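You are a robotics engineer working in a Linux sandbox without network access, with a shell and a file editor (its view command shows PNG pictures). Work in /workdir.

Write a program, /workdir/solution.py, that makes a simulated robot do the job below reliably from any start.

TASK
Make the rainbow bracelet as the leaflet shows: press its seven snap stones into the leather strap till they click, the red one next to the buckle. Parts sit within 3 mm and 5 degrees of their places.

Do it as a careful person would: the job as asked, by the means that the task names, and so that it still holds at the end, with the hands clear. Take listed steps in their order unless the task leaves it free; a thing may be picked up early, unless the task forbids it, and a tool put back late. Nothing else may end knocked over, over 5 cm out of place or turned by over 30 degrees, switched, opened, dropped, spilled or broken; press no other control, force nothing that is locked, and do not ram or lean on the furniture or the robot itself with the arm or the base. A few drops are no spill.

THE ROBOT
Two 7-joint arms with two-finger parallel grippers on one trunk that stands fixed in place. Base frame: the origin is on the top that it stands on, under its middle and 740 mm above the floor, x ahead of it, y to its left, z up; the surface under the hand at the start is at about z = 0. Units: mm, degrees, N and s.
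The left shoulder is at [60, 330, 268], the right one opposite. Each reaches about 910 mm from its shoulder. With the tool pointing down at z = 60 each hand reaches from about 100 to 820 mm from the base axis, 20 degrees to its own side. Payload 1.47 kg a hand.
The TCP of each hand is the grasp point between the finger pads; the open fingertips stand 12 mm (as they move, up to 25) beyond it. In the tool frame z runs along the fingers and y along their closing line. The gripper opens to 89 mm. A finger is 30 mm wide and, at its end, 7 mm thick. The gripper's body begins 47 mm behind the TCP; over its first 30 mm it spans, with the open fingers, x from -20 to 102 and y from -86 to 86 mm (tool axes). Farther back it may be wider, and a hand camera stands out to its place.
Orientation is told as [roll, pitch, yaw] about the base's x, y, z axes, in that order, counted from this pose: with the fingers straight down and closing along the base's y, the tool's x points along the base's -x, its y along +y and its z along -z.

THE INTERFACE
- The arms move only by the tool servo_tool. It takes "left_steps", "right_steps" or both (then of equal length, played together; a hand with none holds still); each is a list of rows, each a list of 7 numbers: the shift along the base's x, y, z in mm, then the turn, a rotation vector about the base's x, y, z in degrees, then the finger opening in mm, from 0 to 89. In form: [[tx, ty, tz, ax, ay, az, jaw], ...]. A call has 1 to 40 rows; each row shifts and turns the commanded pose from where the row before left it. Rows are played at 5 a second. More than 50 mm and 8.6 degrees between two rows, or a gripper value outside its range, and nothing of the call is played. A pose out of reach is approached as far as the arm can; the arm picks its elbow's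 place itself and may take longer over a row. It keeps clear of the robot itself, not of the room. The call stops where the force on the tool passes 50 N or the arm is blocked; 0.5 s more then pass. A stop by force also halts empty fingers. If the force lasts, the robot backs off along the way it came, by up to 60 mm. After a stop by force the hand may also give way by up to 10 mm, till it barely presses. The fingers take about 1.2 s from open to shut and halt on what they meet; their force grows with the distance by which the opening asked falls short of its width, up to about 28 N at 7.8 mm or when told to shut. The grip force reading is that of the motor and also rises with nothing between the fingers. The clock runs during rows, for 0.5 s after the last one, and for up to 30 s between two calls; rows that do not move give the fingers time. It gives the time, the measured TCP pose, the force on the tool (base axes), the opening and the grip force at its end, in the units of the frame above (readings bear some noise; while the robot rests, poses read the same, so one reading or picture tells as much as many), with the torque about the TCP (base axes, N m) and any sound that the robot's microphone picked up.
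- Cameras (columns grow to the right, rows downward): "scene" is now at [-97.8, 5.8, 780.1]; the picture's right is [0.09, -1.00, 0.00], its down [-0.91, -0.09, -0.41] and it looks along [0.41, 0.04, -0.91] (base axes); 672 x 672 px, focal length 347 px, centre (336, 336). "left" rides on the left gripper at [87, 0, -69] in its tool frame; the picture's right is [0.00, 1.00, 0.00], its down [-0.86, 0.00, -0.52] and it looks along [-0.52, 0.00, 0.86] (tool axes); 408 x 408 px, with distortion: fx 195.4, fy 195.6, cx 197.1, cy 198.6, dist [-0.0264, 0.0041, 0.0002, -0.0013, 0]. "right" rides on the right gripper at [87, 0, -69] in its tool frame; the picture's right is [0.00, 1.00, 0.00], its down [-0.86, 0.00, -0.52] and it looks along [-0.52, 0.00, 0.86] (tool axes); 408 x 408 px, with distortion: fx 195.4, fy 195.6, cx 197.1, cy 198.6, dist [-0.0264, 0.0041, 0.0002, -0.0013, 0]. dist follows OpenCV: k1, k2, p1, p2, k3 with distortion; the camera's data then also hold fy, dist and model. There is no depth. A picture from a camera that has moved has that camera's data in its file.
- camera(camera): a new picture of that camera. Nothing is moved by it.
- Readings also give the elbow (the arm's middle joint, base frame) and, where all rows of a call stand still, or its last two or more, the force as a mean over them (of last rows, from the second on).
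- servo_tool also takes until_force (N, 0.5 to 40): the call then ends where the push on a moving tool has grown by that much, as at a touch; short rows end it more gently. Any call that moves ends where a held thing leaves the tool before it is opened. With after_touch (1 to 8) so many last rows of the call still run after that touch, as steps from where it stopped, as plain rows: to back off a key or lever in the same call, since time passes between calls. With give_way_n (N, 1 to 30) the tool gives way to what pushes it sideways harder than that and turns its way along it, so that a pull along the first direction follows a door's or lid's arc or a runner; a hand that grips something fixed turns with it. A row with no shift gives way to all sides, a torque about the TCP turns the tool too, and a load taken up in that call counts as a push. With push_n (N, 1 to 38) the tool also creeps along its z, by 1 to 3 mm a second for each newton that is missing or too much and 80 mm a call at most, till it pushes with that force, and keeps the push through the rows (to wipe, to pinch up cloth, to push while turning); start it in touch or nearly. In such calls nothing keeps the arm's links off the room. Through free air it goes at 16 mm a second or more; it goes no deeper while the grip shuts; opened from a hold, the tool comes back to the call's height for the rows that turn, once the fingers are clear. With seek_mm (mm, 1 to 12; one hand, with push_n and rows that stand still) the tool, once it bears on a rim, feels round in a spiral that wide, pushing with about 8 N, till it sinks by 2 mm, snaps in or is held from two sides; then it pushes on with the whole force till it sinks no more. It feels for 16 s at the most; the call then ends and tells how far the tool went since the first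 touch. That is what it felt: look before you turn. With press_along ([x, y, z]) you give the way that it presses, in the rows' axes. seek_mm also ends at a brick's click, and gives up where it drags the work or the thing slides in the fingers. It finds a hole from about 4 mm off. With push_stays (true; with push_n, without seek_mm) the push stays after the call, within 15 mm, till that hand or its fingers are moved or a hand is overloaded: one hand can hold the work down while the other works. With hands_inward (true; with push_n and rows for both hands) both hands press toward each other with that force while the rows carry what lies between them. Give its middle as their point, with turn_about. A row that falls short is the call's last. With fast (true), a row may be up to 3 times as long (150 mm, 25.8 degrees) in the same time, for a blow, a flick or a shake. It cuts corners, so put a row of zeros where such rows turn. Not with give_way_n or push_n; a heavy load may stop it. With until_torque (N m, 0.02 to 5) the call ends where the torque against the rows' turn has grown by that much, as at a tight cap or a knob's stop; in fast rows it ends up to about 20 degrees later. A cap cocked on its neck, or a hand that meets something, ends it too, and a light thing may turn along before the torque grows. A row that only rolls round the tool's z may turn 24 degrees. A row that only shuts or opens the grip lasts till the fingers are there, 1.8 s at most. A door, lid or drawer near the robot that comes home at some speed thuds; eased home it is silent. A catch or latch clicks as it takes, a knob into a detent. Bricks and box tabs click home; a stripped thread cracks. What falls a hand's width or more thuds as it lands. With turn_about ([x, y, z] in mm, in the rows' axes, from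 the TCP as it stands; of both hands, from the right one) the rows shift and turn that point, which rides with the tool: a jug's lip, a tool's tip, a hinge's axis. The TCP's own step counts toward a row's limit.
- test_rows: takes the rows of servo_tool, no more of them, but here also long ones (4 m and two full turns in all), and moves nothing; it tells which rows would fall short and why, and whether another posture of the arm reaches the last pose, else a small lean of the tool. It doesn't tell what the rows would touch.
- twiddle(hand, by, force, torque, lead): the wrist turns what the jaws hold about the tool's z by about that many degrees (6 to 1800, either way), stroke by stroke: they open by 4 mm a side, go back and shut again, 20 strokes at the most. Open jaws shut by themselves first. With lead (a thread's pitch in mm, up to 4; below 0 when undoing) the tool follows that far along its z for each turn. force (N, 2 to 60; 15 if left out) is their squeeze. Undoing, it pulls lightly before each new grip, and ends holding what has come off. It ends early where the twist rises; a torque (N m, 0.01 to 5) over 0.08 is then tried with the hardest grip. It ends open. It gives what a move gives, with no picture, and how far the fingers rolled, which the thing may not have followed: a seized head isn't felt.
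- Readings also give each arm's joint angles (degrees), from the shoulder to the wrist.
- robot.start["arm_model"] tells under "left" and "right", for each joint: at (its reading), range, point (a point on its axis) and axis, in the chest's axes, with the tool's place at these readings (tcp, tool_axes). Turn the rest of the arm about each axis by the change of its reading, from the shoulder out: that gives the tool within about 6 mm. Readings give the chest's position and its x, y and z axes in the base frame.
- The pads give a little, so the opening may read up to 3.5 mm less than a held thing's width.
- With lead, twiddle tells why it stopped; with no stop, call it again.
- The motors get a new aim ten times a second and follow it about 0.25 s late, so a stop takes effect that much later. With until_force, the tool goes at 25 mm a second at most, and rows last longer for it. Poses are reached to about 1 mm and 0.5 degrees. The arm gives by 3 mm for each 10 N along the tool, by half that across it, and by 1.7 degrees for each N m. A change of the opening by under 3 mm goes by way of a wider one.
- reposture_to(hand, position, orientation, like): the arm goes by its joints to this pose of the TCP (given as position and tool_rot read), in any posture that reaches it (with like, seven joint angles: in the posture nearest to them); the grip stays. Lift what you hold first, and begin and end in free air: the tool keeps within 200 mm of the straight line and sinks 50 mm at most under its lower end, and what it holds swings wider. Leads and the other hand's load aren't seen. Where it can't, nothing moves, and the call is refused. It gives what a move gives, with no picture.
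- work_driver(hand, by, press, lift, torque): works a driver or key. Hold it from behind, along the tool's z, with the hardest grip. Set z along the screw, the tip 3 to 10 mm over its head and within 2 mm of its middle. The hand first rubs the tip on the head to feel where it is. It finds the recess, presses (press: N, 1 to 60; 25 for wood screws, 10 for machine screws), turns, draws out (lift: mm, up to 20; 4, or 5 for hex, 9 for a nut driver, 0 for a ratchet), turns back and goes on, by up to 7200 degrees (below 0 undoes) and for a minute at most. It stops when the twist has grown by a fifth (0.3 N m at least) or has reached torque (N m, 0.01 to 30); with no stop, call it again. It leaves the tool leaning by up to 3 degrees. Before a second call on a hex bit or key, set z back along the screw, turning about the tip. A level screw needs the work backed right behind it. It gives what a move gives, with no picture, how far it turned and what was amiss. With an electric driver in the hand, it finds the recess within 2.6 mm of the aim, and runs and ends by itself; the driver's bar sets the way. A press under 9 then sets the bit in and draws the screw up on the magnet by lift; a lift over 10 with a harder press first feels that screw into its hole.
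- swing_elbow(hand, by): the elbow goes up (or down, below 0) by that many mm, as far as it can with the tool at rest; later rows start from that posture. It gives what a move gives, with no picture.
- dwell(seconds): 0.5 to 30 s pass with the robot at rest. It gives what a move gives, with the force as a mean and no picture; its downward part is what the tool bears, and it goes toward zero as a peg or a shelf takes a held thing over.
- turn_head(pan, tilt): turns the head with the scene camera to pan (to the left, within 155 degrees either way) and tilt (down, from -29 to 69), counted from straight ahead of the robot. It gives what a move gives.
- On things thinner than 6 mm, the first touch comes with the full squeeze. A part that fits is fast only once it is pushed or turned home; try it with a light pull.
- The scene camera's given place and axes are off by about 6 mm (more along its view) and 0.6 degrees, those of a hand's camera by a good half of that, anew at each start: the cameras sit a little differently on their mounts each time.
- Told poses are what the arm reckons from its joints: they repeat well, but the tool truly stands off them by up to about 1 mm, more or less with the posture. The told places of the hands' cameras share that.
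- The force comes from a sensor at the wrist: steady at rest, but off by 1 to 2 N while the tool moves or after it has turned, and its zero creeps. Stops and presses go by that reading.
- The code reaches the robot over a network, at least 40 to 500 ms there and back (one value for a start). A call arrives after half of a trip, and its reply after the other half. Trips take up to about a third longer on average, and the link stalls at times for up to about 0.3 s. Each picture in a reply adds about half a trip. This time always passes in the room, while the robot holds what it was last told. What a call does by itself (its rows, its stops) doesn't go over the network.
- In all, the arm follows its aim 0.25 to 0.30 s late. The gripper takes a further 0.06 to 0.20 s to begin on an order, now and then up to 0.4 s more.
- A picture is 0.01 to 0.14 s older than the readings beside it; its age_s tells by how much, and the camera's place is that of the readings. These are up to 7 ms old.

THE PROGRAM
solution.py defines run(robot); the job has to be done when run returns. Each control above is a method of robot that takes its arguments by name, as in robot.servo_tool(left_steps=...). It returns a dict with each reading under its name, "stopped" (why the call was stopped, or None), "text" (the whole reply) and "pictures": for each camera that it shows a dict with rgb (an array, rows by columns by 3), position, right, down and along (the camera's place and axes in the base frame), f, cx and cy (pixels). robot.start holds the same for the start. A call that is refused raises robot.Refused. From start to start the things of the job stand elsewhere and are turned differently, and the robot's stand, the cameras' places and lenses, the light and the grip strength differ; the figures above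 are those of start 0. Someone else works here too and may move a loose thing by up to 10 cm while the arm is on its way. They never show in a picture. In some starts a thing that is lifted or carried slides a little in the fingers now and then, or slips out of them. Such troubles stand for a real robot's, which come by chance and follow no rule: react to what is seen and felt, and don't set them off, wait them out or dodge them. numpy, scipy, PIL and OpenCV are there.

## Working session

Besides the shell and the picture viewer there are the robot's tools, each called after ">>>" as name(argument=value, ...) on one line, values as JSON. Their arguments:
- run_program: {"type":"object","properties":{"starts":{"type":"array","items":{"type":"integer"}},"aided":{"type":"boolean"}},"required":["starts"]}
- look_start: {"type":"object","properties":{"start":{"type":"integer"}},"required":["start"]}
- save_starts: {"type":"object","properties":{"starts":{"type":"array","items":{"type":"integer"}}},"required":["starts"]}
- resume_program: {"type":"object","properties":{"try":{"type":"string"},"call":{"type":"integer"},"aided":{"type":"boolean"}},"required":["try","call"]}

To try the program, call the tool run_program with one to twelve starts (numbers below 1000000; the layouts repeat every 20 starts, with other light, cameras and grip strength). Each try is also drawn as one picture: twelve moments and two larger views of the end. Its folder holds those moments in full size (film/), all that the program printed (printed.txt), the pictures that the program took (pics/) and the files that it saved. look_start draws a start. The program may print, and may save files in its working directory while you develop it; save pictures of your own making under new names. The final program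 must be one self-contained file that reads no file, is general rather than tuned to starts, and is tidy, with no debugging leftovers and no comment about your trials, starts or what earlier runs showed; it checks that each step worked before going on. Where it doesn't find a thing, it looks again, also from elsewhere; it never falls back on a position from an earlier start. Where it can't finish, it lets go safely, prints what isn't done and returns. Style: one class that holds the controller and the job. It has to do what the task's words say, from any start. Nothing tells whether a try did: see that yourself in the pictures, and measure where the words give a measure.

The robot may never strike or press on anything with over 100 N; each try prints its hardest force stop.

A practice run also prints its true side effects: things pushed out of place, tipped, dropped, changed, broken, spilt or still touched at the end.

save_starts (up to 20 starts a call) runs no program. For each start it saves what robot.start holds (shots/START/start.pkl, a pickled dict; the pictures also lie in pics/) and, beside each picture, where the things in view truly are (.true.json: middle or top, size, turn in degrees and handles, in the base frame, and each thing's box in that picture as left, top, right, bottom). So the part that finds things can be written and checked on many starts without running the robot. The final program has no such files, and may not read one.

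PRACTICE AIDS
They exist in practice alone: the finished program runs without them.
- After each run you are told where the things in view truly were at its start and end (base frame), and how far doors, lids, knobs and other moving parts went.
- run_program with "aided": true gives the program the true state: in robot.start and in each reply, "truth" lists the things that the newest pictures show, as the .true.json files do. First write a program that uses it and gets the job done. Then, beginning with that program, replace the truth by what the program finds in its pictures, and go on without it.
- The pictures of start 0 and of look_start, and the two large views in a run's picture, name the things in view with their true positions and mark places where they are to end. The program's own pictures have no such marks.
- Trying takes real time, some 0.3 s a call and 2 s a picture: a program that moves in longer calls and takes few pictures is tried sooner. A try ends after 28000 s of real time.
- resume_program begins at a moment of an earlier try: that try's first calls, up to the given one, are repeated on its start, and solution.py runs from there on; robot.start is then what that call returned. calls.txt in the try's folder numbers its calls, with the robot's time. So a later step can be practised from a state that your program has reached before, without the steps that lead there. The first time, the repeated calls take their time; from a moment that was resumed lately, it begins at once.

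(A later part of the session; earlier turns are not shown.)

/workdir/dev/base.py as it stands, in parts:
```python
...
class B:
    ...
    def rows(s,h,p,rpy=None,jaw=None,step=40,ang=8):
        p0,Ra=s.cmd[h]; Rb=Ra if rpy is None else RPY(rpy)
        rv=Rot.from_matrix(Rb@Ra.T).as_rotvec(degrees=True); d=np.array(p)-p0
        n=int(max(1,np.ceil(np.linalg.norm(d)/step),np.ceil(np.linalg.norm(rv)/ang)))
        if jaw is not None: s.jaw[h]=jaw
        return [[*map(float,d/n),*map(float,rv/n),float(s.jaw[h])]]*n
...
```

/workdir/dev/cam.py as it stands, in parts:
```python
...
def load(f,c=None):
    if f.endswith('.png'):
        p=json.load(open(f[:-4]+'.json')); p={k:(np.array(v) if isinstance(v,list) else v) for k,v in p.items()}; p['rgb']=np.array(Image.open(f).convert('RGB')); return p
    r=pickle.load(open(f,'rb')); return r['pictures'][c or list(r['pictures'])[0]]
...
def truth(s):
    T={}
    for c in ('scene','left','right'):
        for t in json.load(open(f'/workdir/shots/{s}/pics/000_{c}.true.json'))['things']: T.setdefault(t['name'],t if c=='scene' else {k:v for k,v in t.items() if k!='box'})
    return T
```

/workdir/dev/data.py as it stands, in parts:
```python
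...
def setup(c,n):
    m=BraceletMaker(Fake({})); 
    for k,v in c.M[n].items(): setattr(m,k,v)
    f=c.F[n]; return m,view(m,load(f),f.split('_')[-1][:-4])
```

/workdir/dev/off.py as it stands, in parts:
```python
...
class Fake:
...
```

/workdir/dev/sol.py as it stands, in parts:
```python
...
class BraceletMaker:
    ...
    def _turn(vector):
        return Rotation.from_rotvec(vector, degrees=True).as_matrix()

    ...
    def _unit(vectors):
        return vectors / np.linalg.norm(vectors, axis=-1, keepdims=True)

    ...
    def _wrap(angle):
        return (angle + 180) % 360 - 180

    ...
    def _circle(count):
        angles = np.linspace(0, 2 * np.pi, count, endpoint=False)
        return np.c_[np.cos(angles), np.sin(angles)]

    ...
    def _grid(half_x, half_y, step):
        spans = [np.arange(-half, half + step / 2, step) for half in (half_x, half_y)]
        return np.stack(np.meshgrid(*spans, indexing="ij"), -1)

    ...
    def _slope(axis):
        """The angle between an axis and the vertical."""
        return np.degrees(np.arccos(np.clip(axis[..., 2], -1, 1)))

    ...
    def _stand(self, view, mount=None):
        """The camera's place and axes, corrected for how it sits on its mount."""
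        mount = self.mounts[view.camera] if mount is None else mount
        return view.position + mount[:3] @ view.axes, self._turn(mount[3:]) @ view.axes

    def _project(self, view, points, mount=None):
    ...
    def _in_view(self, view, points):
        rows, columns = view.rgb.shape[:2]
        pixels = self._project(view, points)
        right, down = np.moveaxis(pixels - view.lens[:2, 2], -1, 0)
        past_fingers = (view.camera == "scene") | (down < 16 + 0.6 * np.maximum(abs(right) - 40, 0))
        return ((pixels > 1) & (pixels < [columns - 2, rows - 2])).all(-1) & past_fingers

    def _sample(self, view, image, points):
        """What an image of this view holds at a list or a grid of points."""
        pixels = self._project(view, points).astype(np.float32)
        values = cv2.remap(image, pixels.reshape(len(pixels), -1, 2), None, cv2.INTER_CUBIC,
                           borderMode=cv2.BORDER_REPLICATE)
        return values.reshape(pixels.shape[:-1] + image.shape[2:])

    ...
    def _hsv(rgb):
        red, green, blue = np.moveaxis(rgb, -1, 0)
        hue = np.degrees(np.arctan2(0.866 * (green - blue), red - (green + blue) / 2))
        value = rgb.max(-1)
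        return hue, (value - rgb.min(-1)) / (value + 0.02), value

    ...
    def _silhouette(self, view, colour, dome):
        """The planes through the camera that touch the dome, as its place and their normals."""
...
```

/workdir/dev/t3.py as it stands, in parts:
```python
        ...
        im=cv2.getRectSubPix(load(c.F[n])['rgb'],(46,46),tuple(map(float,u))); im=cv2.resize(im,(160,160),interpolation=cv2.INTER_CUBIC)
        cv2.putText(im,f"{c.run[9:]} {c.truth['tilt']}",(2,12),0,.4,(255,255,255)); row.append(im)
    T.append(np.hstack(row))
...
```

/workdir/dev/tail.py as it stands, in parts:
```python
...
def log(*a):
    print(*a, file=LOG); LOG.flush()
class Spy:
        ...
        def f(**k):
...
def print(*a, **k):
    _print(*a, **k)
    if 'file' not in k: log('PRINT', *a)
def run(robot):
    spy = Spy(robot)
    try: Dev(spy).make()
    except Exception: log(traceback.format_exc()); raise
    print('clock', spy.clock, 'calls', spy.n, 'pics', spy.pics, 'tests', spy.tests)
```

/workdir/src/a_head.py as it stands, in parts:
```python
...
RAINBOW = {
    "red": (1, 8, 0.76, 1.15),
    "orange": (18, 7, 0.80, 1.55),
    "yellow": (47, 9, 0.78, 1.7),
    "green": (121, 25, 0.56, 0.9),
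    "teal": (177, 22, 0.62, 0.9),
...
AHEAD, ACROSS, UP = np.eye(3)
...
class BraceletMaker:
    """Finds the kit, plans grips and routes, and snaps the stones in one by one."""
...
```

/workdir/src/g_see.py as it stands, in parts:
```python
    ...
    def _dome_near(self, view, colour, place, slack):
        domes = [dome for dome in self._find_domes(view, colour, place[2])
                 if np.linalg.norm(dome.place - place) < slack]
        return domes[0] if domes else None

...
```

```bash
cd /workdir; for s in 17 7 29 6 8 10 12 14; do echo == $s; grep -E "^(INHAND|DROP|ERR|AFTER|PRINT)" runs/012_start$s/log.txt | cut -c1-150; done; cat dev/off.py dev/data.py dev/t4.py dev/t5.py
```

```text
== 17
INHAND red 45 closed [-0.6 -0.3 22.9] 0 20.1
INHAND red 47 lifted [-0.  -0.6 22.6] 0 19.5
INHAND red 50 over [-0.7 -2.2 25.7] 0 19.5
INHAND red 53 spot [ 0.1 -0.6 25.5] 0 19.5
DROP red 0 [ 300. -100.   10.] TRUE [296.0, -104.0, 8.0] tilt 0
INHAND yellow 125 closed [ 0.   0.5 22.6] 0 19.5
INHAND yellow 127 lifted [ 0.2  0.  22.7] 1 19.5
INHAND yellow 130 over [-0.2 -0.2 22. ] 0 19.5
INHAND yellow 133 spot [-0.2  0.6 22.1] 0 19.5
DROP yellow 35 [ 280. -170.   10.] TRUE [275.0, -190.0, 8.0] tilt 180
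INHAND teal 198 closed [-0.1  0.1 23. ] 0 19.5
INHAND teal 200 lifted [ 0.2  0.1 23. ] 1 19.5
INHAND teal 203 over [ 0.2  0.6 23.7] 1 19.5
INHAND teal 206 spot [-0.3 -0.3 22.7] 1 19.5
DROP teal 15 [ 220. -110.   10.] TRUE [220.0, -128.0, 8.0] tilt 0
INHAND blue 253 closed [ 0.4  0.6 23.5] 2 19.5
INHAND blue 255 lifted [ 0.3  0.7 23.9] 2 19.5
INHAND blue 258 over [ 0.4  0.5 23.6] 2 19.5
INHAND blue 261 spot [-0.2  0.5 23.7] 2 19.5
DROP blue 35 [ 190. -190.   10.] TRUE [199.0, -224.0, 8.0] tilt 180
PRINT Not snapped in: red, orange, yellow, green, teal, blue, purple
PRINT clock 321.0 calls 315 pics 69 tests 94
== 7
INHAND red 57 closed [10.1  0.7 23.1] 2 19.6
INHAND red 59 lifted [10.   0.3 23.2] 2 19.6
INHAND red 62 over [10.4 -1.2 22.9] 2 19.6
INHAND red 65 spot [10.6 -0.4 22.8] 2 19.6
DROP red 0 [ 320. -160.   10.] TRUE [323.0, -160.0, 8.0] tilt 0
INHAND yellow 124 closed [ 0.3 -0.4 22.4] 0 19.9
INHAND yellow 126 lifted [-0.3 -0.4 21.8] 0 19.9
INHAND yellow 129 over [ 0.  -0.1 22.1] 0 19.9
INHAND yellow 132 spot [-0.6  0.7 22.6] 0 19.9
DROP yellow 35 [ 190. -170.   10.] TRUE [221.0, -201.0, 8.0] tilt 180
INHAND green 205 closed [ 0.5 -0.2 22.8] 0 19.6
INHAND green 207 lifted [ 0.3 -0.6 22.5] 1 19.6
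INHAND green 210 over [-0.5  0.6 22.7] 1 19.6
INHAND green 213 spot [-0.9  0.9 23. ] 1 19.6
DROP green 0 [ 290. -220.   10.] TRUE [270.0, -252.0, 8.0] tilt 180
INHAND teal 261 closed [ 0.  -0.7 23. ] 1 19.6
INHAND teal 263 lifted [-0.6 -0.2 22.7] 1 19.6
INHAND teal 266 over [-0.5 -0.7 22.6] 1 19.6
INHAND teal 269 spot [-0.7 -1.  23.1] 1 19.6
DROP teal 15 [ 260. -150.   10.] TRUE [276.0, -145.0, 8.0] tilt 180
PRINT Not snapped in: red, orange, yellow, green, teal, blue, purple
PRINT clock 335.4 calls 336 pics 64 tests 124
== 29
INHAND red 43 closed [-1.6 -0.3 22.3] 0 20.0
INHAND red 45 lifted [-0.9 -0.1 22.8] 1 20.0
INHAND red 48 over [-1.7  0.3 22.2] 0 20.0
INHAND red 51 spot [-1.5  0.1 22.4] 0 20.0
DROP red 0 [280. -50.  10.] TRUE [289.0, -24.0, 8.0] tilt 180
INHAND yellow 125 closed [ 0.4 -0.3 23.2] 1 20.0
INHAND yellow 127 lifted [ 0.2  0.4 22.8] 1 20.0
INHAND yellow 130 over [ 0.2  0.8 23.1] 1 20.0
INHAND yellow 133 spot [ 0.2  0.1 23.7] 1 20.0
DROP yellow 35 [240. -70.  10.] TRUE [240.0, -115.0, 8.0] tilt 0
INHAND green 180 closed [ 0.2  0.2 22.8] 0 20.0
INHAND green 182 lifted [-0.4  0.2 22.7] 1 20.0
INHAND green 185 over [-0.1 -0.3 23.4] 1 20.0
INHAND green 188 spot [-0.5  0.3 22.3] 1 20.0
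DROP green 0 [340. -70.  10.] TRUE [315.0, -80.0, 8.0] tilt 180
INHAND blue 310 closed [-10.8   0.7  23.5] 0 19.6
INHAND blue 312 lifted [-10.6   0.7  23.1] 0 19.6
INHAND blue 315 over [-11.    0.4  23.4] 1 19.6
INHAND blue 318 spot [-11.2  -0.4  23.6] 1 19.6
DROP blue 35 [190. -70.  10.] TRUE [184.0, -38.0, 11.0] tilt 63
PRINT Not snapped in: red, orange, yellow, green, teal, blue, purple
PRINT clock 308.3 calls 361 pics 68 tests 140
== 6
INHAND red 45 closed [-0.2 -0.1 23. ] 0 19.9
INHAND red 47 lifted [-0.8 -0.6 22.5] 0 19.9
INHAND red 50 over [-0.6 -0.2 22.9] 0 19.9
INHAND red 53 spot [-0.3 -0.7 23.2] 0 19.9
DROP red 0 [ 240. -160.   10.] TRUE [234.0, -133.0, 8.0] tilt 180
INHAND yellow 115 closed [-0.2  0.5 22.8] 1 19.7
INHAND yellow 117 lifted [-0.2  0.7 22.2] 1 19.7
INHAND yellow 120 over [ 0.2  0.9 22. ] 1 19.7
INHAND yellow 123 spot [-0.6  0.5 22.9] 1 19.7
DROP yellow 35 [ 350. -150.   10.] TRUE [351.0, -198.0, 8.0] tilt 0
INHAND green 182 closed [ 26.2 -53.2  23.1] 0 0.0
INHAND green 184 lifted [ 26.8 -54.6  72.2] 0 0.0
INHAND green 187 over [-262.3  -50.5   73.7] 0 0.0
INHAND green 190 spot [-407.   155.5   74.5] 0 0.0
DROP green 0 [ 280. -190.   10.] TRUE [352.0, 241.0, 8.0] tilt 0
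INHAND teal 232 closed [ 0.5  0.  23. ] 0 19.9
INHAND teal 234 lifted [ 0.5  0.3 23.5] 1 19.9
INHAND teal 237 over [-0.2  0.6 23.3] 1 19.9
INHAND teal 240 spot [-0.1  0.  22.8] 1 19.9
DROP teal 15 [ 300. -150.   10.] TRUE [262.0, -154.0, 8.0] tilt 180
INHAND blue 287 closed [ 0.4  0.1 23.1] 1 19.7
INHAND blue 289 lifted [ 1.1  0.3 24. ] 0 19.7
INHAND blue 292 over [ 0.3  0.4 23. ] 1 19.7
INHAND blue 295 spot [ 0.4 -0.3 23. ] 1 19.7
DROP blue 35 [ 180. -180.   10.] TRUE [179.0, -239.0, 8.0] tilt 180
PRINT Not snapped in: red, orange, yellow, green, teal, blue, purple
PRINT clock 328.1 calls 362 pics 77 tests 112
== 8
INHAND red 47 closed [-0.2  0.  23.2] 0 20.1
INHAND red 49 lifted [ 0.3  0.3 23.8] 0 20.1
INHAND red 52 over [ 0.4 -0.3 24.6] 0 19.5
INHAND red 55 spot [-0.5  0.3 24.3] 0 19.5
DROP red 0 [ 360. -150.   10.] TRUE [359.0, -151.0, 8.0] tilt 0
INHAND yellow 106 closed [-0.2  0.7 22.5] 1 19.5
INHAND yellow 108 lifted [-0.5  0.2 24.4] 0 19.5
INHAND yellow 111 over [-1.2 -0.  24.1] 1 19.5
INHAND yellow 114 spot [-0.4  0.6 25.7] 0 19.5
DROP yellow 35 [ 230. -170.   10.] TRUE [223.0, -159.0, 8.0] tilt 0
INHAND green 178 closed [ 0.7 -0.7 23.1] 1 20.1
INHAND green 180 lifted [ 1.  -0.4 23.6] 1 20.1
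INHAND green 183 over [ 0.8 -0.7 22.8] 1 20.1
INHAND green 186 spot [ 1.3 -0.2 22.8] 1 20.1
DROP green 0 [ 420. -180.   10.] TRUE [423.0, -190.0, 8.0] tilt 0
INHAND teal 235 closed [ 0.3 -0.4 22.5] 1 20.1
INHAND teal 237 lifted [ 0.2 -0.3 23.4] 1 20.1
INHAND teal 240 over [-0.5  0.7 23. ] 0 19.5
INHAND teal 243 spot [-0.4 -0.1 22.8] 0 19.5
DROP teal 15 [ 290. -160.   10.] TRUE [338.0, -126.0, 8.0] tilt 0
INHAND blue 289 closed [ 0.1 -0.1 22.6] 0 19.5
INHAND blue 291 lifted [ 0.1  0.2 22.4] 0 19.5
INHAND blue 294 over [ 0.2 -0.2 22.6] 0 19.5
INHAND blue 297 spot [ 0.   0.1 23. ] 0 19.5
DROP blue 35 [ 290. -180.   10.] TRUE [281.0, -233.0, 10.0] tilt 90
PRINT Not snapped in: red, orange, yellow, green, teal, blue, purple
PRINT clock 353.8 calls 340 pics 75 tests 92
== 10
INHAND red 45 closed [-0.2  0.5 23. ] 1 19.5
INHAND red 47 lifted [ 1.   0.4 23. ] 2 19.5
INHAND red 50 over [-0.1  0.1 22.9] 2 19.5
INHAND red 53 spot [-0.8  0.2 24.6] 1 19.5
DROP red 0 [ 330. -140.   10.] TRUE [326.0, -145.0, 8.0] tilt 0
INHAND yellow 117 closed [ 5.7 -0.1 23.3] 0 19.5
INHAND yellow 119 lifted [ 5.7 -0.3 23.6] 0 19.5
INHAND yellow 122 over [ 6.4 -0.5 23.3] 1 19.5
INHAND yellow 125 spot [ 6.6  0.1 23.3] 1 19.5
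DROP yellow 35 [ 190. -170.   10.] TRUE [197.0, -142.0, 8.0] tilt 180
INHAND green 183 closed [-0.3  0.1 23.1] 1 19.5
INHAND green 185 lifted [-1.  -0.  23.1] 1 19.5
INHAND green 188 over [-0.6  0.2 22.6] 1 19.5
INHAND green 191 spot [-2.  -1.2 23.7] 1 19.5
DROP green 0 [ 280. -200.   10.] TRUE [285.0, -194.0, 8.0] tilt 0
INHAND teal 238 closed [ 0.4 -0.8 22.8] 0 19.9
INHAND teal 240 lifted [ 0.5 -0.7 23.1] 0 19.9
INHAND teal 243 over [-0.2 -0.3 23.1] 0 19.9
INHAND teal 246 spot [-0.1 -1.1 23. ] 0 19.9
DROP teal 15 [ 220. -210.   10.] TRUE [227.0, -205.0, 8.0] tilt 180
INHAND blue 320 closed [ 6.   0.3 23.1] 0 19.9
INHAND blue 322 lifted [ 5.   0.4 23.1] 0 19.9
INHAND blue 325 over [ 4.7  0.6 22.8] 1 19.9
INHAND blue 328 spot [ 4.2  1.6 23.2] 1 19.9
DROP blue 35 [ 350. -210.   10.] TRUE [342.0, -182.0, 8.0] tilt 0
PRINT Not snapped in: red, orange, yellow, green, teal, blue, purple
PRINT clock 394.8 calls 370 pics 78 tests 114
== 12
INHAND red 59 closed [10.8  0.1 23.3] 0 20.0
INHAND red 61 lifted [ 9.7  0.1 23.5] 0 20.0
INHAND red 64 over [10.1 -0.4 23.3] 0 20.0
INHAND red 68 spot [10.   0.6 24.3] 0 20.0
DROP red 0 [250. 160.  10.] TRUE [125.0, 65.0, 27.0] tilt 0
INHAND yellow 145 closed [11.9 -0.7 22.5] 0 19.6
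INHAND yellow 147 lifted [12.2 -0.  22.6] 1 19.6
INHAND yellow 150 over [11.8  0.4 22.4] 1 19.6
INHAND yellow 153 spot [11.7 -0.5 23. ] 1 19.6
DROP yellow 35 [250. 160.  10.] TRUE [244.0, 131.0, 8.0] tilt 0
INHAND green 201 closed [ 0.2 -0.3 22.8] 1 20.0
INHAND green 203 lifted [ 0.6  0.3 23.1] 1 20.0
INHAND green 206 over [-0.1 -0.1 22.2] 1 20.0
INHAND green 210 spot [-0.1 -0.1 23.2] 1 20.0
DROP green 0 [300. 170.  10.] TRUE [125.0, -10.0, 27.0] tilt 0
INHAND teal 303 closed [ 6.4 -0.5 22.1] 0 20.0
INHAND teal 305 lifted [ 6.  -0.3 22.3] 0 20.0
INHAND teal 308 over [ 6.2 -0.3 22.5] 0 20.0
INHAND teal 312 spot [ 6.2 -0.3 21.5] 0 20.0
DROP teal 15 [300. 170.  10.] TRUE [51.0, -3.0, 8.0] tilt 0
INHAND blue 402 closed [11.1 -0.5 23.2] 0 19.6
INHAND blue 404 lifted [11.5 -0.3 22.5] 1 19.6
INHAND blue 407 over [11.4  0.3 24. ] 0 19.6
INHAND blue 411 spot [11.4  0.3 25. ] 0 19.6
DROP blue 35 [300. 170.  10.] TRUE [125.0, -35.0, 27.0] tilt 0
PRINT Not snapped in: red, orange, yellow, green, teal, blue, purple
PRINT clock 386.4 calls 452 pics 74 tests 213
== 14
INHAND red 50 closed [ 0.1  0.4 23. ] 1 20.0
INHAND red 52 lifted [ 0.8  0.6 23.4] 1 20.0
INHAND red 55 over [ 0.5 -0.1 23.5] 1 20.0
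INHAND red 58 spot [ 0.9  0.2 22.3] 1 20.0
DROP red 0 [310. -90.  10.] TRUE [308.0, -93.0, 8.0] tilt 0
INHAND yellow 134 closed [ 0.   0.4 22.9] 1 19.6
INHAND yellow 136 lifted [ 0.2 -0.5 22.9] 0 19.6
INHAND yellow 139 over [-0.7 -0.2 23.3] 1 19.6
INHAND yellow 142 spot [-0.2  0.1 22.4] 1 19.6
DROP yellow 35 [ 240. -120.   10.] TRUE [242.0, -181.0, 8.0] tilt 0
INHAND green 206 closed [-0.1 -0.3 22.2] 0 19.6
INHAND green 208 lifted [ 0.3  0.7 23. ] 0 19.6
INHAND green 211 over [-0.3  0.3 22.6] 0 19.6
INHAND green 214 spot [ 0.1 -0.1 22.6] 0 19.6
DROP green 0 [380. -90.  10.] TRUE [400.0, -75.0, 8.0] tilt 180
INHAND teal 262 closed [ 0.7 -0.2 22.8] 0 20.0
INHAND teal 264 lifted [ 0.7 -0.  22.8] 1 20.0
INHAND teal 267 over [ 0.4  0.7 23.5] 0 20.0
INHAND teal 270 spot [ 0.4  0.5 23.4] 0 20.0
DROP teal 15 [ 210. -120.   10.] TRUE [209.0, -140.0, 8.0] tilt 0
INHAND blue 322 closed [-0.1  0.2 22.2] 0 20.0
INHAND blue 324 lifted [-0.  -0.6 22.2] 1 20.0
INHAND blue 327 over [-0.9 -0.1 21.8] 0 20.0
INHAND blue 330 spot [-0.4  0.1 22.4] 0 20.0
DROP blue 35 [ 360. -140.   10.] TRUE [353.0, -208.0, 8.0] tilt 180
PRINT Not snapped in: red, orange, yellow, green, teal, blue, purple
PRINT clock 431.8 calls 372 pics 78 tests 110
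import sys,glob,types,time
sys.path.insert(0,'/workdir/dev')
from cam import *
src=''.join(open(f).read() for f in sorted(glob.glob('/workdir/src/[a-y]_*.py')))
open('/workdir/dev/sol.py','w').write(src)
import sol
from sol import *
np.set_printoptions(suppress=True,precision=2,linewidth=200)
class Fake:
    def __init__(s,start): s.start=start; s.next=None
    def camera(s,camera): return {'pictures':{camera:s.next if s.next is not None else s.start['pictures'][camera]}}
def maker(s):
    return BraceletMaker(Fake(pickle.load(open(f'/workdir/shots/{s}/start.pkl','rb'))))
def view(m,p,c):
    m.robot.next=p; v=m._look(c); m.robot.next=None; return v
from off import *
import os,re
def cases(pattern):
    """(run, colour, truth, [(meta, file)]) for each measurement of a stone"""
    out=[]
    for d in sorted(glob.glob('/workdir/runs/'+pattern)):
        M=pickle.load(open(d+'/meta.pkl','rb')); files=sorted([f for f in glob.glob(d+'/pics/*.png') if '/000_' not in f],key=lambda f:int(f.split('/')[-1].split('_')[0]))
        F=dict(zip(sorted(M),files)); cur=None; last=[]
        for l in open(d+'/log.txt'):
            m=re.match(r'  #(\d+) camera',l)
            if m: last.append(int(m[1]))
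            if l.startswith('FIT'):
                _,c,n=l.split()[:3]
                if n=='2' or cur is None:
                    cur=Record(run=d.split('/')[-1],colour=c,truth=M[last[-1]]['T'].get(c),ns=last[-int(n):],M=M,F=F); out.append(cur)
                else: cur.ns.append(last[-1])
    return [c for c in out if all(n in c.F for n in c.ns)]
def setup(c,n):
    m=BraceletMaker(Fake({})); 
    for k,v in c.M[n].items(): setattr(m,k,v)
    f=c.F[n]; return m,view(m,load(f),f.split('_')[-1][:-4])
from data import *
C=cases('011_*'); D=[]
for c in C:
    S=[]
    for n in c.ns:
        m,v=setup(c,n); d=m._dome_near(v,c.colour,np.array(c.truth['centre'])+[0,0,5],8)
        if d: S.append(m._silhouette(v,c.colour,d))
    D.append((c.run,c.colour,c.truth,S))
pickle.dump(D,open('/tmp/D.pkl','wb'))
from off import *
m=BraceletMaker(Fake({})); D=pickle.load(open('/tmp/D.pkl','rb'))
def ext(t,a,b,c):
    s=np.sqrt(np.maximum(1-t*t,0)); h=np.hypot(a*s,b*t)
    return np.where(b*b*t/h>-c,h,a*np.sqrt(1-(c/b)**2)*s-c*t)
def resid(S,X,A,sh):
    R=[]
    for C,N in S:
        r=(N@(X-C))[:,None]+ext(N@A.T,*sh)
        U=np.linalg.svd(N-N.mean(0),full_matrices=False)[0][:,:2]
        R.append(r-U@(U.T@r))
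    R=np.array(R); mu=R.mean(1,keepdims=True)
    return R-mu+W*(mu-mu.mean(0)),mu.mean(0)[0]
W=.5
def ring(t): return m._turn(np.c_[m._circle(72)*t,np.zeros(72)])@UP if t>3 else UP[None]
def tot(sh):
    out=[]
    for run,col,T,S in D:
        R,mu=resid(S,np.array(T['centre'])+[0,0,2],ring(T['tilt']),sh); k=(R**2).sum((0,1)).argmin(); out.append(np.r_[R[...,k].ravel(),mu[k]])
    return np.concatenate(out)
f=least_squares(tot,[9.5,6,.3],diff_step=1e-3); print(f.x,f.fun.std(),tot([9.5,6,0]).std())
G=m._grid(50,50,2).reshape(-1,2); A=m._turn(np.c_[G,0*G[:,0]])@UP
up=[]
for run,col,T,S in D:
    o=[]
    for SS in (S[:2],S):
        R,mu=resid(SS,np.array(T['centre'])+[0,0,2],A,f.x); e=np.sqrt((R**2).mean((0,1))); k=e.argmin(); o.append((G[k],e[k],e[len(e)//2],mu[k]))
    if T['tilt']<=3: up.append([np.hypot(*x[0]) for x in o])
    if T['tilt']>3 or max(up[-1])>12: print(run,col,T['tilt'],*[f'{g} |{np.hypot(*g):.0f}| {e:.3f} up {e0:.3f} mu {mu:.2f};' for g,e,e0,mu in o])
print(np.percentile(up,[50,90,97,100],axis=0))
```

View /workdir/start0/pics/000_scene.png

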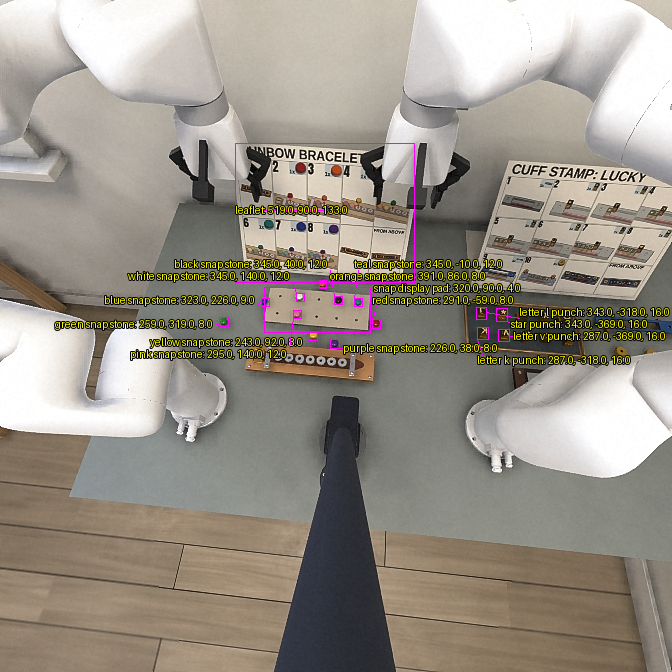

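```bash
cd /workdir/dev; cat >> data.py <<'E'
def datas(pattern='012_*'):
    out=[]
    for d in sorted(glob.glob('/workdir/runs/'+pattern)):
        M=pickle.load(open(d+'/meta.pkl','rb')); files=sorted([f for f in glob.glob(d+'/pics/*.png') if '/000_' not in f],key=lambda f:int(f.split('/')[-1].split('_')[0]))
        F=dict(zip(sorted(M),files)); cur=None
        for l in open(d+'/log.txt'):
            if l.startswith(('DROP','INHAND')): cur=None
            if l.startswith('DATA'):
                _,c,n=l.split()[:3]; n=int(n)
                if cur is None or cur.colour!=c: cur=Record(run=d.split('/')[-1],colour=c,ns=[],M=M,F=F); out.append(cur)
                cur.ns.append(n); cur.truth=M[n]['T'][c]
        print(d,len(M),len(files))
    return [c for c in out if all(n in c.F for n in c.ns)]
def crop(m,v,p,r=17,size=140):
    px=m._project(v,np.array(p,float)); k=r*v.lens[0,0]/((np.array(p)-v.position)@v.axes[2])*1.15
    g=np.linspace(-k,k,size); X,Y=np.meshgrid(px[0]+g,px[1]+g)
    return np.clip(cv2.remap(v.rgb,X.astype('f'),Y.astype('f'),cv2.INTER_CUBIC)*130,0,255).astype('uint8')
def save(rows,name):
    w=max(len(r) for r in rows); z=np.zeros_like(rows[0][0])
    cv2.imwrite(name,np.vstack([np.hstack(r+[z]*(w-len(r))) for r in rows])[...,::-1])
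E
cat > t6.py <<'E'
from data import *
C=datas(); print(len(C), sorted(c.truth['tilt'] for c in C))
T=[]
for c in C:
    if c.truth['tilt']>3:
        r=[]
        for n in c.ns:
            m,v=setup(c,n); r.append(crop(m,v,c.truth['centre']))
        r+= [0*r[0]]*(4-len(r))
        cv2.putText(r[0],f"{c.run[9:]} {c.truth['tilt']}",(2,12),0,.45,(255,255,255)); T.append(r)
save([sum(T[i:i+2],[]) for i in range(0,min(len(T),18),2)],'/tmp/a.png')
E
python t6.py
```

```text
/workdir/runs/012_start0 4 4
/workdir/runs/012_start10 78 78
/workdir/runs/012_start12 74 74
/workdir/runs/012_start14 78 78
/workdir/runs/012_start15 4 4
/workdir/runs/012_start17 69 69
/workdir/runs/012_start29 68 68
/workdir/runs/012_start6 77 77
/workdir/runs/012_start7 64 64
/workdir/runs/012_start8 75 75
93 [0, 0, 0, 0, 0, 0, 0, 0, 0, 0, 0, 0, 0, 0, 0, 0, 0, 0, 0, 0, 0, 0, 0, 0, 0, 0, 0, 0, 0, 0, 0, 0, 0, 0, 0, 0, 0, 0, 0, 0, 0, 0, 0, 0, 0, 0, 0, 0, 0, 0, 0, 0, 0, 0, 0, 0, 0, 0, 0, 0, 0, 0, 0, 0, 0, 0, 0, 0, 0, 0, 0, 0, 33, 33, 33, 34, 34, 63, 90, 180, 180, 180, 180, 180, 180, 180, 180, 180, 180, 180, 180, 180, 180]
```

View /tmp/a.png

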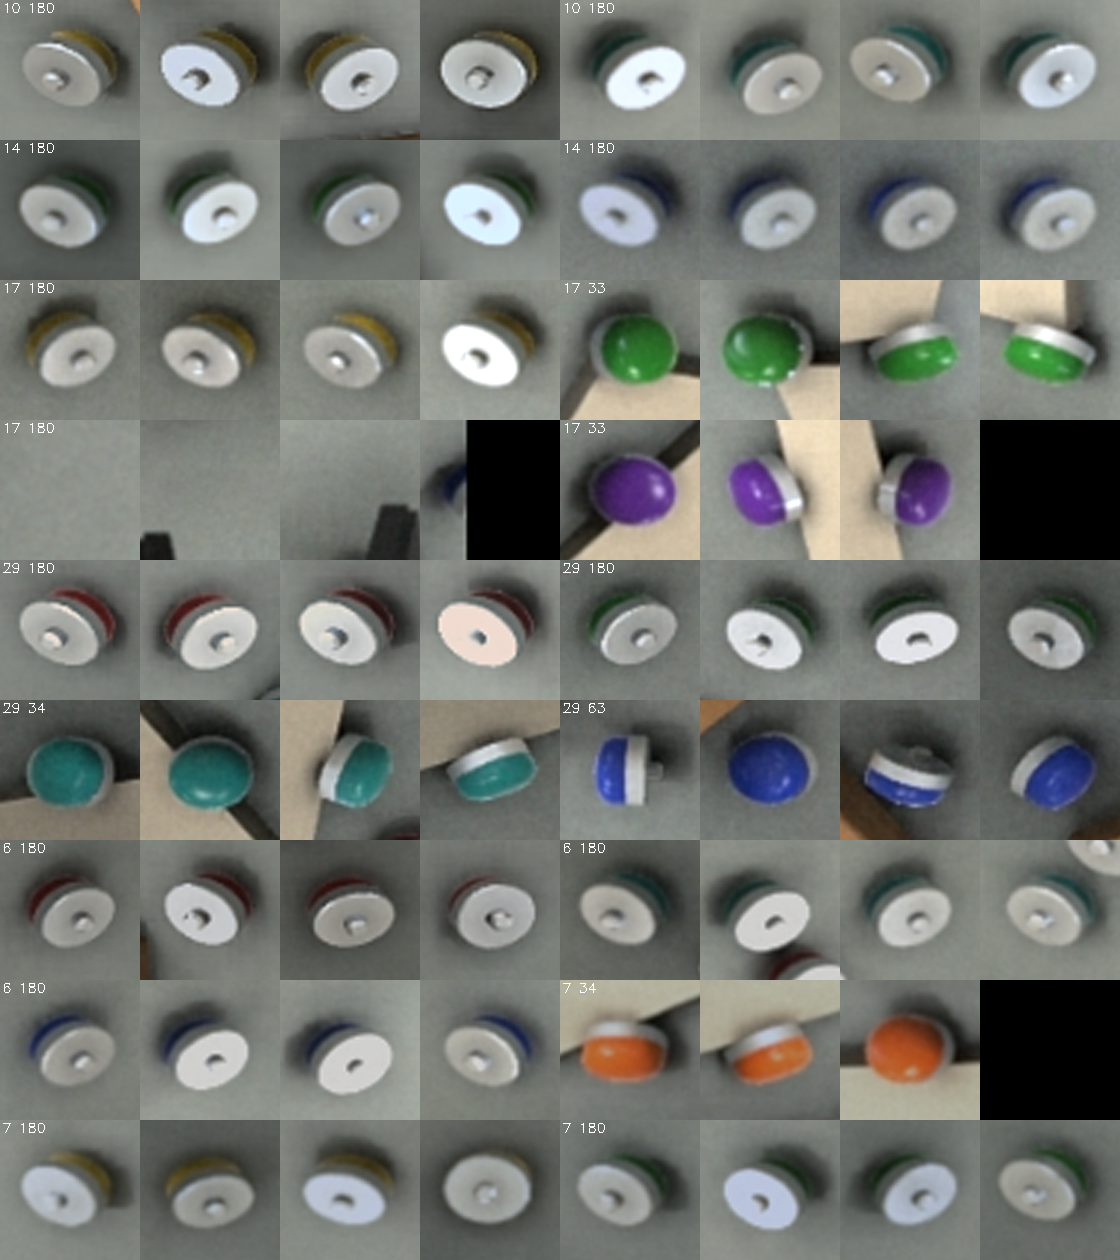

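```bash
cd /workdir/dev; grep -h "STOP" ../runs/01*/log.txt | sed 's/.*STOP//' | sed 's/[0-9.]\+/N/g' | sort | uniq -c | sort -rn | head; cat > t7.py <<'E'
from data import *
C=datas(); D=[]
for c in C:
    S=[]; V=[]
    for n in c.ns:
        m,v=setup(c,n); d=m._dome_near(v,c.colour,np.array(c.truth['centre'])+[0,0,4],8)
        if d: S.append(m._silhouette(v,c.colour,d))
        v.mount=m.mounts[v.camera]; v.rgb=v.rgb.astype('float16'); V.append(v)
    moved=np.ptp([c.M[n]['T'][c.colour]['centre'] for n in c.ns],axis=0).max()
    if moved<=1: D.append((c.run,c.colour,c.truth,S,V))
    if len(S)<len(V) and c.truth['tilt']<100 or moved>1: print(c.run,c.colour,c.truth['centre'],c.truth['tilt'],len(S),len(V),moved)
pickle.dump(D,open('/tmp/D2.pkl','wb')); print(c.truth)
E
python t7.py | grep -v workdir
cat > t8.py <<'E'
from off import *
m=BraceletMaker(Fake({})); D=[d[:4] for d in pickle.load(open('/tmp/D2.pkl','rb')) if len(d[3])>=2 and d[2]['tilt']<100]
def ext(t,a,b,c):
    s=np.sqrt(np.maximum(1-t*t,0)); h=np.hypot(a*s,b*t)
    return np.where(b*b*t/h>-c,h,a*np.sqrt(1-(c/b)**2)*s-c*t)
def resid(S,X,A,sh):
    R=[]
    for C,N in S:
        r=(N@(X-C))[:,None]+ext(N@A.T,*sh)
        U=np.linalg.svd(N-N.mean(0),full_matrices=False)[0][:,:2]
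        R.append(r-U@(U.T@r))
    R=np.array(R); mu=R.mean(1,keepdims=True)
    return R-mu+W*(mu-mu.mean(0)),mu.mean(0)[0]
W=.5
def ring(t): return m._turn(np.c_[m._circle(72)*t,np.zeros(72)])@UP if t>3 else UP[None]
def tot(sh):
    out=[]
    for run,col,T,S in D:
        R,mu=resid(S,np.array(T['centre'])+[0,0,2],ring(T['tilt']),sh); k=(R**2).sum((0,1)).argmin(); out.append(np.r_[R[...,k].ravel(),mu[k]])
    return np.concatenate(out)
f=least_squares(tot,[9.5,7.4,2.3],diff_step=1e-3,loss='soft_l1',f_scale=.3); print(f.x,f.fun.std(),tot([9.5,6,0]).std())
G=m._grid(90,90,2).reshape(-1,2); A=m._turn(np.c_[G,0*G[:,0]])@UP
up=[]
for run,col,T,S in D:
    o=[]
    for SS in (S[:2],S[:3],S):
        R,mu=resid(SS,np.array(T['centre'])+[0,0,2],A,f.x); e=np.sqrt((R**2).mean((0,1))); k=e.argmin(); o.append((G[k],e[k],e[len(e)//2],mu[k]))
    if T['tilt']<=3: up.append([np.hypot(*x[0]) for x in o])
    if T['tilt']>3 or max(up[-1])>12: print(run,col,T['tilt'],*[f'{g} |{np.hypot(*g):.0f}| {e:.2f} up {e0:.2f};' for g,e,e0,mu in o])
print(np.percentile(up,[50,90,97,100],axis=0))
E
python t8.py
```

```text
     52  stopped in row N (left hand): the force on the tool changed by as much as was asked; the commanded pose now lies on the row's line, as far along as t
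     50  stopped in row N (right hand): the force on the tool changed by as much as was asked; the commanded pose now lies on the row's line, as far along as 
      7  stopped in row N (left hand): the force on the tool changed by as much as was asked; the commanded pose now lies on the row's line, as far along as th
      5  stopped in row N (left hand): it sank and bears again, or is held from two sides; the commanded pose is now the measured one
      2  stopped in row N (right hand): it sank and bears again, or is held from two sides; the commanded pose is now the measured one
      1  stopped in row N (right hand): the force on the tool changed by as much as was asked; the commanded pose now lies on the row's line, as far along as t
      1  stopped in row N (right hand): the arm was blocked (arm near the robot's body); the commanded pose is now the measured one
012_start10 yellow [226.0, -4.0, 8.0] 0 3 4 0.0
012_start12 teal [51.0, -3.0, 8.0] 0 2 4 0.0
012_start12 blue [125.0, -35.0, 27.0] 0 3 4 0.0
012_start14 yellow [292.0, 97.0, 8.0] 0 3 4 0.0
012_start17 blue [182.0, -140.0, 8.0] 180 0 4 84.0
012_start29 blue [184.0, -38.0, 11.0] 63 2 4 0.0
012_start7 yellow [251.0, 40.0, 12.0] 0 3 4 0.0
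012_start8 blue [281.0, -233.0, 10.0] 90 2 3 0.0
{'name': 'purple snap stone', 'centre': [275.0, -33.0, 8.0], 'size': [20.0, 20.0, 16.0], 'yaw': 22.0, 'tilt': 0, 'foot_top_z': [0.0, 16.0]}
[9.54 7.06 2.33] 0.24154325773958463 0.4078233387503212
012_start12 teal 0 [  0. -30.] |30| 0.64 up 0.90; [  0. -30.] |30| 0.64 up 0.90; [  0. -30.] |30| 0.64 up 0.90;
012_start14 yellow 0 [-12.  -6.] |13| 0.57 up 0.68; [-8. -6.] |10| 0.51 up 0.57; [-8. -6.] |10| 0.51 up 0.57;
012_start17 green 33 [ 0. 32.] |32| 0.17 up 0.64; [-2. 34.] |34| 0.24 up 0.87; [-2. 34.] |34| 0.25 up 0.96;
012_start17 teal 0 [74. 48.] |88| 0.14 up 0.16; [2. 2.] |3| 0.17 up 0.19; [2. 0.] |2| 0.19 up 0.19;
012_start17 purple 33 [36.  0.] |36| 0.26 up 0.94; [36.  0.] |36| 0.23 up 1.00; [36.  0.] |36| 0.23 up 1.00;
012_start29 teal 34 [22.  0.] |22| 0.24 up 0.49; [36. -2.] |36| 0.31 up 0.90; [36.  2.] |36| 0.32 up 0.99;
012_start29 blue 63 [-52. -40.] |66| 0.28 up 1.22; [-52. -40.] |66| 0.28 up 1.22; [-52. -40.] |66| 0.28 up 1.22;
012_start7 orange 34 [-2. 38.] |38| 0.26 up 1.18; [ 0. 38.] |38| 0.26 up 1.07; [ 0. 38.] |38| 0.26 up 1.07;
012_start7 yellow 0 [-14. -14.] |20| 0.78 up 0.96; [-12. -12.] |17| 0.67 up 0.80; [-12. -12.] |17| 0.67 up 0.80;
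012_start7 blue 33 [-38.   2.] |38| 0.30 up 1.07; [-36.   0.] |36| 0.28 up 0.96; [-36.   0.] |36| 0.28 up 0.96;
012_start8 blue 90 [ 76. -46.] |89| 0.35 up 1.58; [ 76. -46.] |89| 0.35 up 1.58; [ 76. -46.] |89| 0.35 up 1.58;
[[ 2.    2.    2.  ]
 [ 6.29  5.97  5.85]
 [18.97  9.77  9.86]
 [88.2  30.   30.  ]]
```

```bash
cd /workdir/dev; nproc; cat > t9.py <<'E'
from off import *
from data import save
from scipy.special import expit
from multiprocessing import Pool
m=BraceletMaker(Fake({})); D=pickle.load(open('/tmp/D2.pkl','rb'))
PW=float(sys.argv[1]); LO,HI=float(sys.argv[2]),float(sys.argv[3])
def share(v,col,pts):
    hue,sat,val=m._hsv(m._sample(v,v.rgb.astype('f'),pts)); h,tol,s0,v0=RAINBOW[col]
    t=sat/s0*np.clip(2-abs(m._wrap(hue-h))/tol,0,1)*np.clip(val/v0,0,1)**PW
    return np.clip((t-LO)/(HI-LO),0,1)
def patch(v,col,place):
    m.mounts[v.camera]=v.mount
    cam=m._stand(v)[0]; pts=place+m._grid(18,18,.8)@np.linalg.svd((cam-place)[None])[2][1:]
    s=share(v,col,pts); s=ndimage.grey_closing(s,7)
    return Record(camera=cam,rays=m._unit(pts-cam),share=s,ok=m._in_view(v,pts))
def cover(p,crown,axis,sh):
    a,b,h0,R=sh
    to=m._unit(p.camera-crown); d=np.linalg.norm(p.camera-crown)
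    c=axis@to; al=m._unit(axis-c*to+1e-9); s=axis@al
    u=p.rays@al*d; w=p.rays@np.cross(to,al)*d
    e=np.hypot(a*c,b*s)
    return expit(np.minimum((1-np.hypot((u-h0*s)/e,w/a))*np.sqrt(a*e),u+c*np.sqrt(np.maximum(R*R-w*w,0)))/.3)
ax=lambda q:m._turn([q[3],q[4],0])@UP
def res(P,q,sh,axis=None): return np.concatenate([(cover(p,q[:3],ax(q) if axis is None else axis,sh)-p.share)[p.ok] for p in P])
PP=[[patch(v,col,np.array(T['centre'])+[0,0,2.]) for v in V] for run,col,T,S,V in D]
SH=[9.5,7,2.3,10]
def one(i):
    run,col,T,S,V=D[i]; P=PP[i]; X=np.array(T['centre']); o=[]
    for n in (2,3,4):
        st=[(0,0)]+[tuple(t*w) for t in (60,) for w in m._circle(4)]+[(175,0)]
        f=min((least_squares(lambda q:res(P[:n],q,SH),np.r_[X,s],x_scale=[1,1,1,10,10],loss='soft_l1',f_scale=.3,ftol=1e-4) for s in st),key=lambda f:f.cost)
        o.append((f.x[:3]-X,m._slope(ax(f.x)),(f.fun**2).sum()*.64/len(P[:n])))
    return o
def shape(i):
    X=np.array(D[i][2]['centre']); f=least_squares(lambda q:res(PP[i],q,np.r_[q[3:6],10],UP),np.r_[X,9.5,7,2.3],loss='soft_l1',f_scale=.3); return f.x-np.r_[X,0,0,0]
if __name__=='__main__':
  with Pool() as pool:
    I=[i for i,d in enumerate(D) if d[2]['tilt']==0]
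    Q=np.array(pool.map(shape,I)); print('shape',np.median(Q,0),Q.std(0))
    for c in RAINBOW: print(c,np.median(Q[[D[i][1]==c for i in I]],0))
  SH=np.r_[np.median(Q,0)[3:],10]
  with Pool() as pool: O=pool.map(one,range(len(D)))
  for d,o in zip(D,O):
    if max(abs(x[1]-d[2]['tilt']) for x in o)>10 or 0<d[2]['tilt']<100 or max(np.hypot(*x[0][:2]) for x in o)>2: print(d[0][4:],d[1],d[2]['tilt'],*[f'{np.round(p,1)} {t:.0f} m{e:.0f};' for p,t,e in o])
  print(np.percentile([[x[1] for x in O[i]] for i in I],[50,90,97,100],axis=0),np.percentile([[x[2] for x in O[i]] for i in I],[50,90,97,100],axis=0)); print(np.std([[x[0] for x in O[i]] for i in I],0))
E
time OMP_NUM_THREADS=1 python t9.py 0 .35 .75
```

```text
2
shape [-0.08  0.11  0.53  9.82  6.53  1.92] [ 1.29  2.32 22.06  0.9   3.09 26.81]
red [-0.08  0.09  0.61  9.46  6.47  1.45]
orange [-0.25  0.21  0.76  9.85  7.12  1.87]
yellow [ 0.21 -0.1   0.46  9.91  7.21  1.97]
green [-0.35  0.06  0.63  9.65  6.59  1.42]
teal [-0.15  0.04  0.63  9.58  6.47  2.  ]
blue [0.04 0.12 0.89 9.73 6.7  1.92]
purple [ -0.14   0.3  -32.49  10.64   5.85  39.65]
start10 yellow 0 [-2.  -0.3  1.4] 15 m16; [-1.5 -0.2  1.4] 8 m16; [-1.3 -0.5  1.2] 4 m20;
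start10 green 0 [-1.8 -1.8  0.6] 4 m23; [-2.  -2.4  0.8] 1 m17; [-2.  -2.4  0.8] 1 m17;
start10 teal 0 [-1.4 -2.7  0.7] 4 m11; [-1.6 -1.7  1. ] 2 m20; [-1.8 -2.1  0.8] 1 m16;
start10 teal 180 [-1.7 -1.8  0.9] 164 m9; [-1.8 -2.6  0. ] 170 m11; [ 15.9 -16.  -20.8] 175 m12;
start12 yellow 0 [-1.5  0.2  1.3] 17 m24; [-1.3  0.4  1.2] 9 m23; [-1.1  0.3  1.1] 3 m21;
start12 teal 0 [-0.5  0.4  1.2] 93 m23; [-0.2  0.5  2.2] 97 m27; [-0.4  0.4  3. ] 106 m29;
start12 blue 0 [0.3 0.5 0.1] 8 m5; [-1.7  1.2  2.7] 98 m35; [-0.7  1.4  0.3] 36 m58;
start14 yellow 0 [ 1.1 -1.9 -0.8] 21 m26; [ 1.1 -0.8  0.2] 11 m25; [ 1.  -0.6  0.3] 9 m29;
start14 green 180 [ 10.9   9.3 -13.5] 170 m7; [ 1.3 -0.9 -0.7] 171 m12; [ 1.3 -0.2 -1. ] 180 m14;
start14 blue 180 [-0.7 -0.3  0.1] 162 m12; [-0.6 -1.1 -0.6] 170 m12; [ 0.1 -0.2 -0.4] 177 m14;
start17 green 33 [ 0.2 -0.1  0.6] 36 m4; [ 0.  -0.1  0.6] 38 m4; [0.  0.  0.6] 39 m5;
start17 purple 33 [-0.4  0.2  0.5] 38 m6; [-0.2  0.1  0.5] 39 m6; [-0.2  0.1  0.5] 39 m6;
start29 red 180 [-0.2  0.5  0. ] 173 m9; [-0.2  0.  -0.4] 174 m12; [ 16.7  11.7 -19.1] 171 m12;
start29 green 180 [ -5.4  15.2 -14.8] 161 m13; [-0.6  0.2 -0.6] 171 m12; [-0.5  0.4 -0.9] 177 m12;
start29 teal 34 [-1.3  0.1  0.1] 23 m8; [-0.9  0.5  0.4] 40 m11; [-0.8  0.8  0.3] 41 m13;
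start29 blue 63 [ 0.4 -0.1  0.1] 69 m6; [0.1 0.1 0.5] 69 m10; [-0.1  0.6  0.6] 67 m10;
start6 red 180 [-1.1 -0.8 -0.7] 167 m9; [-0.2 -1.  -0.6] 173 m11; [ 17.6   8.9 -23.8] 147 m14;
start6 teal 180 [ 0.5  0.3 -0.2] 168 m14; [ 13.8   5.2 -12.9] 163 m10; [ 0.1 -0.2 -0.9] 174 m15;
start6 blue 180 [-0.3 -0.   0.4] 163 m10; [-0.1  0.5  0.2] 168 m14; [ 0.1  0.4 -0.3] 178 m16;
start6 purple 0 [0.9 0.6 0.8] 12 m28; [1.  1.3 1. ] 7 m27; [0.2 1.2 1. ] 6 m26;
start7 orange 34 [-0.7 -1.3  0.6] 42 m3; [-0.4 -0.9  0.5] 41 m5; [-0.4 -0.9  0.5] 41 m5;
start7 yellow 0 [-0.  -0.6  4.6] 127 m49; [ 2.1 -2.6 -0.7] 24 m40; [ 1.2 -2.6 -0.4] 18 m55;
start7 green 180 [-2.  -1.1  0.1] 159 m8; [-1.5 -0.2  0.1] 164 m14; [ 14.9  -3.4 -16.3] 133 m12;
start7 teal 180 [-0.8 -0.1  1.3] 152 m10; [-1.6 -1.2 -0.2] 162 m15; [-0.6 -0.1 -0.4] 174 m18;
start7 blue 33 [ 0.1 -0.4  0.4] 37 m9; [ 0.2 -0.9  0.7] 36 m9; [ 0.2 -0.9  0.7] 36 m9;
start8 blue 90 [0.5 1.3 1.2] 97 m13; [-0.3  1.3  0.8] 96 m12; [-0.3  1.3  0.8] 96 m12;
[[  4.78   3.38   2.7 ]
 [  9.02   7.17   5.96]
 [ 20.16  22.5   16.42]
 [126.79  97.78 106.47]] [[ 5.98  7.84  9.18]
 [17.65 19.52 20.73]
 [25.67 26.95 28.64]
 [49.45 40.48 58.12]]
[[0.69 0.72 0.67]
 [0.71 0.76 0.52]
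 [0.58 0.74 0.46]]
real	0m41.605s
user	1m14.011s
sys	0m0.364s
```

```bash
cd /workdir/dev; cat > t10.py <<'E'
import sys; sys.argv+=['0','.35','.75']
from t9 import *
rows=[]
for (run,col,T,S,V),P in zip(D,PP):
    if (run[9:],col,T['tilt']) in {('10','yellow',0),('12','teal',0),('12','blue',0),('14','yellow',0),('7','yellow',0),('6','purple',0),('12','yellow',0)} and (len(S)<len(V) or run[9:]=='6' or (run[9:],col)==('12','yellow')):
        r=[];q=[]
        for v,p in zip(V,P):
            m.mounts[v.camera]=v.mount
            r.append(cv2.resize(np.clip(m._sample(v,v.rgb.astype('f'),p.camera+p.rays*100)*120,0,255).astype('uint8'),(140,140)))
            q.append(cv2.resize((np.dstack([p.share]*3)*255).astype('uint8'),(140,140)))
        rows.append(r+q); print(run,col,T['centre'])
save(rows,'/tmp/a.png')
E
python t10.py
```

```text
012_start10 yellow [226.0, -4.0, 8.0]
012_start12 yellow [172.0, -28.0, 8.0]
012_start12 yellow [244.0, 131.0, 8.0]
012_start12 teal [51.0, -3.0, 8.0]
012_start12 blue [125.0, -35.0, 27.0]
012_start14 yellow [292.0, 97.0, 8.0]
012_start6 purple [295.0, -10.0, 12.0]
012_start7 yellow [251.0, 40.0, 12.0]
```

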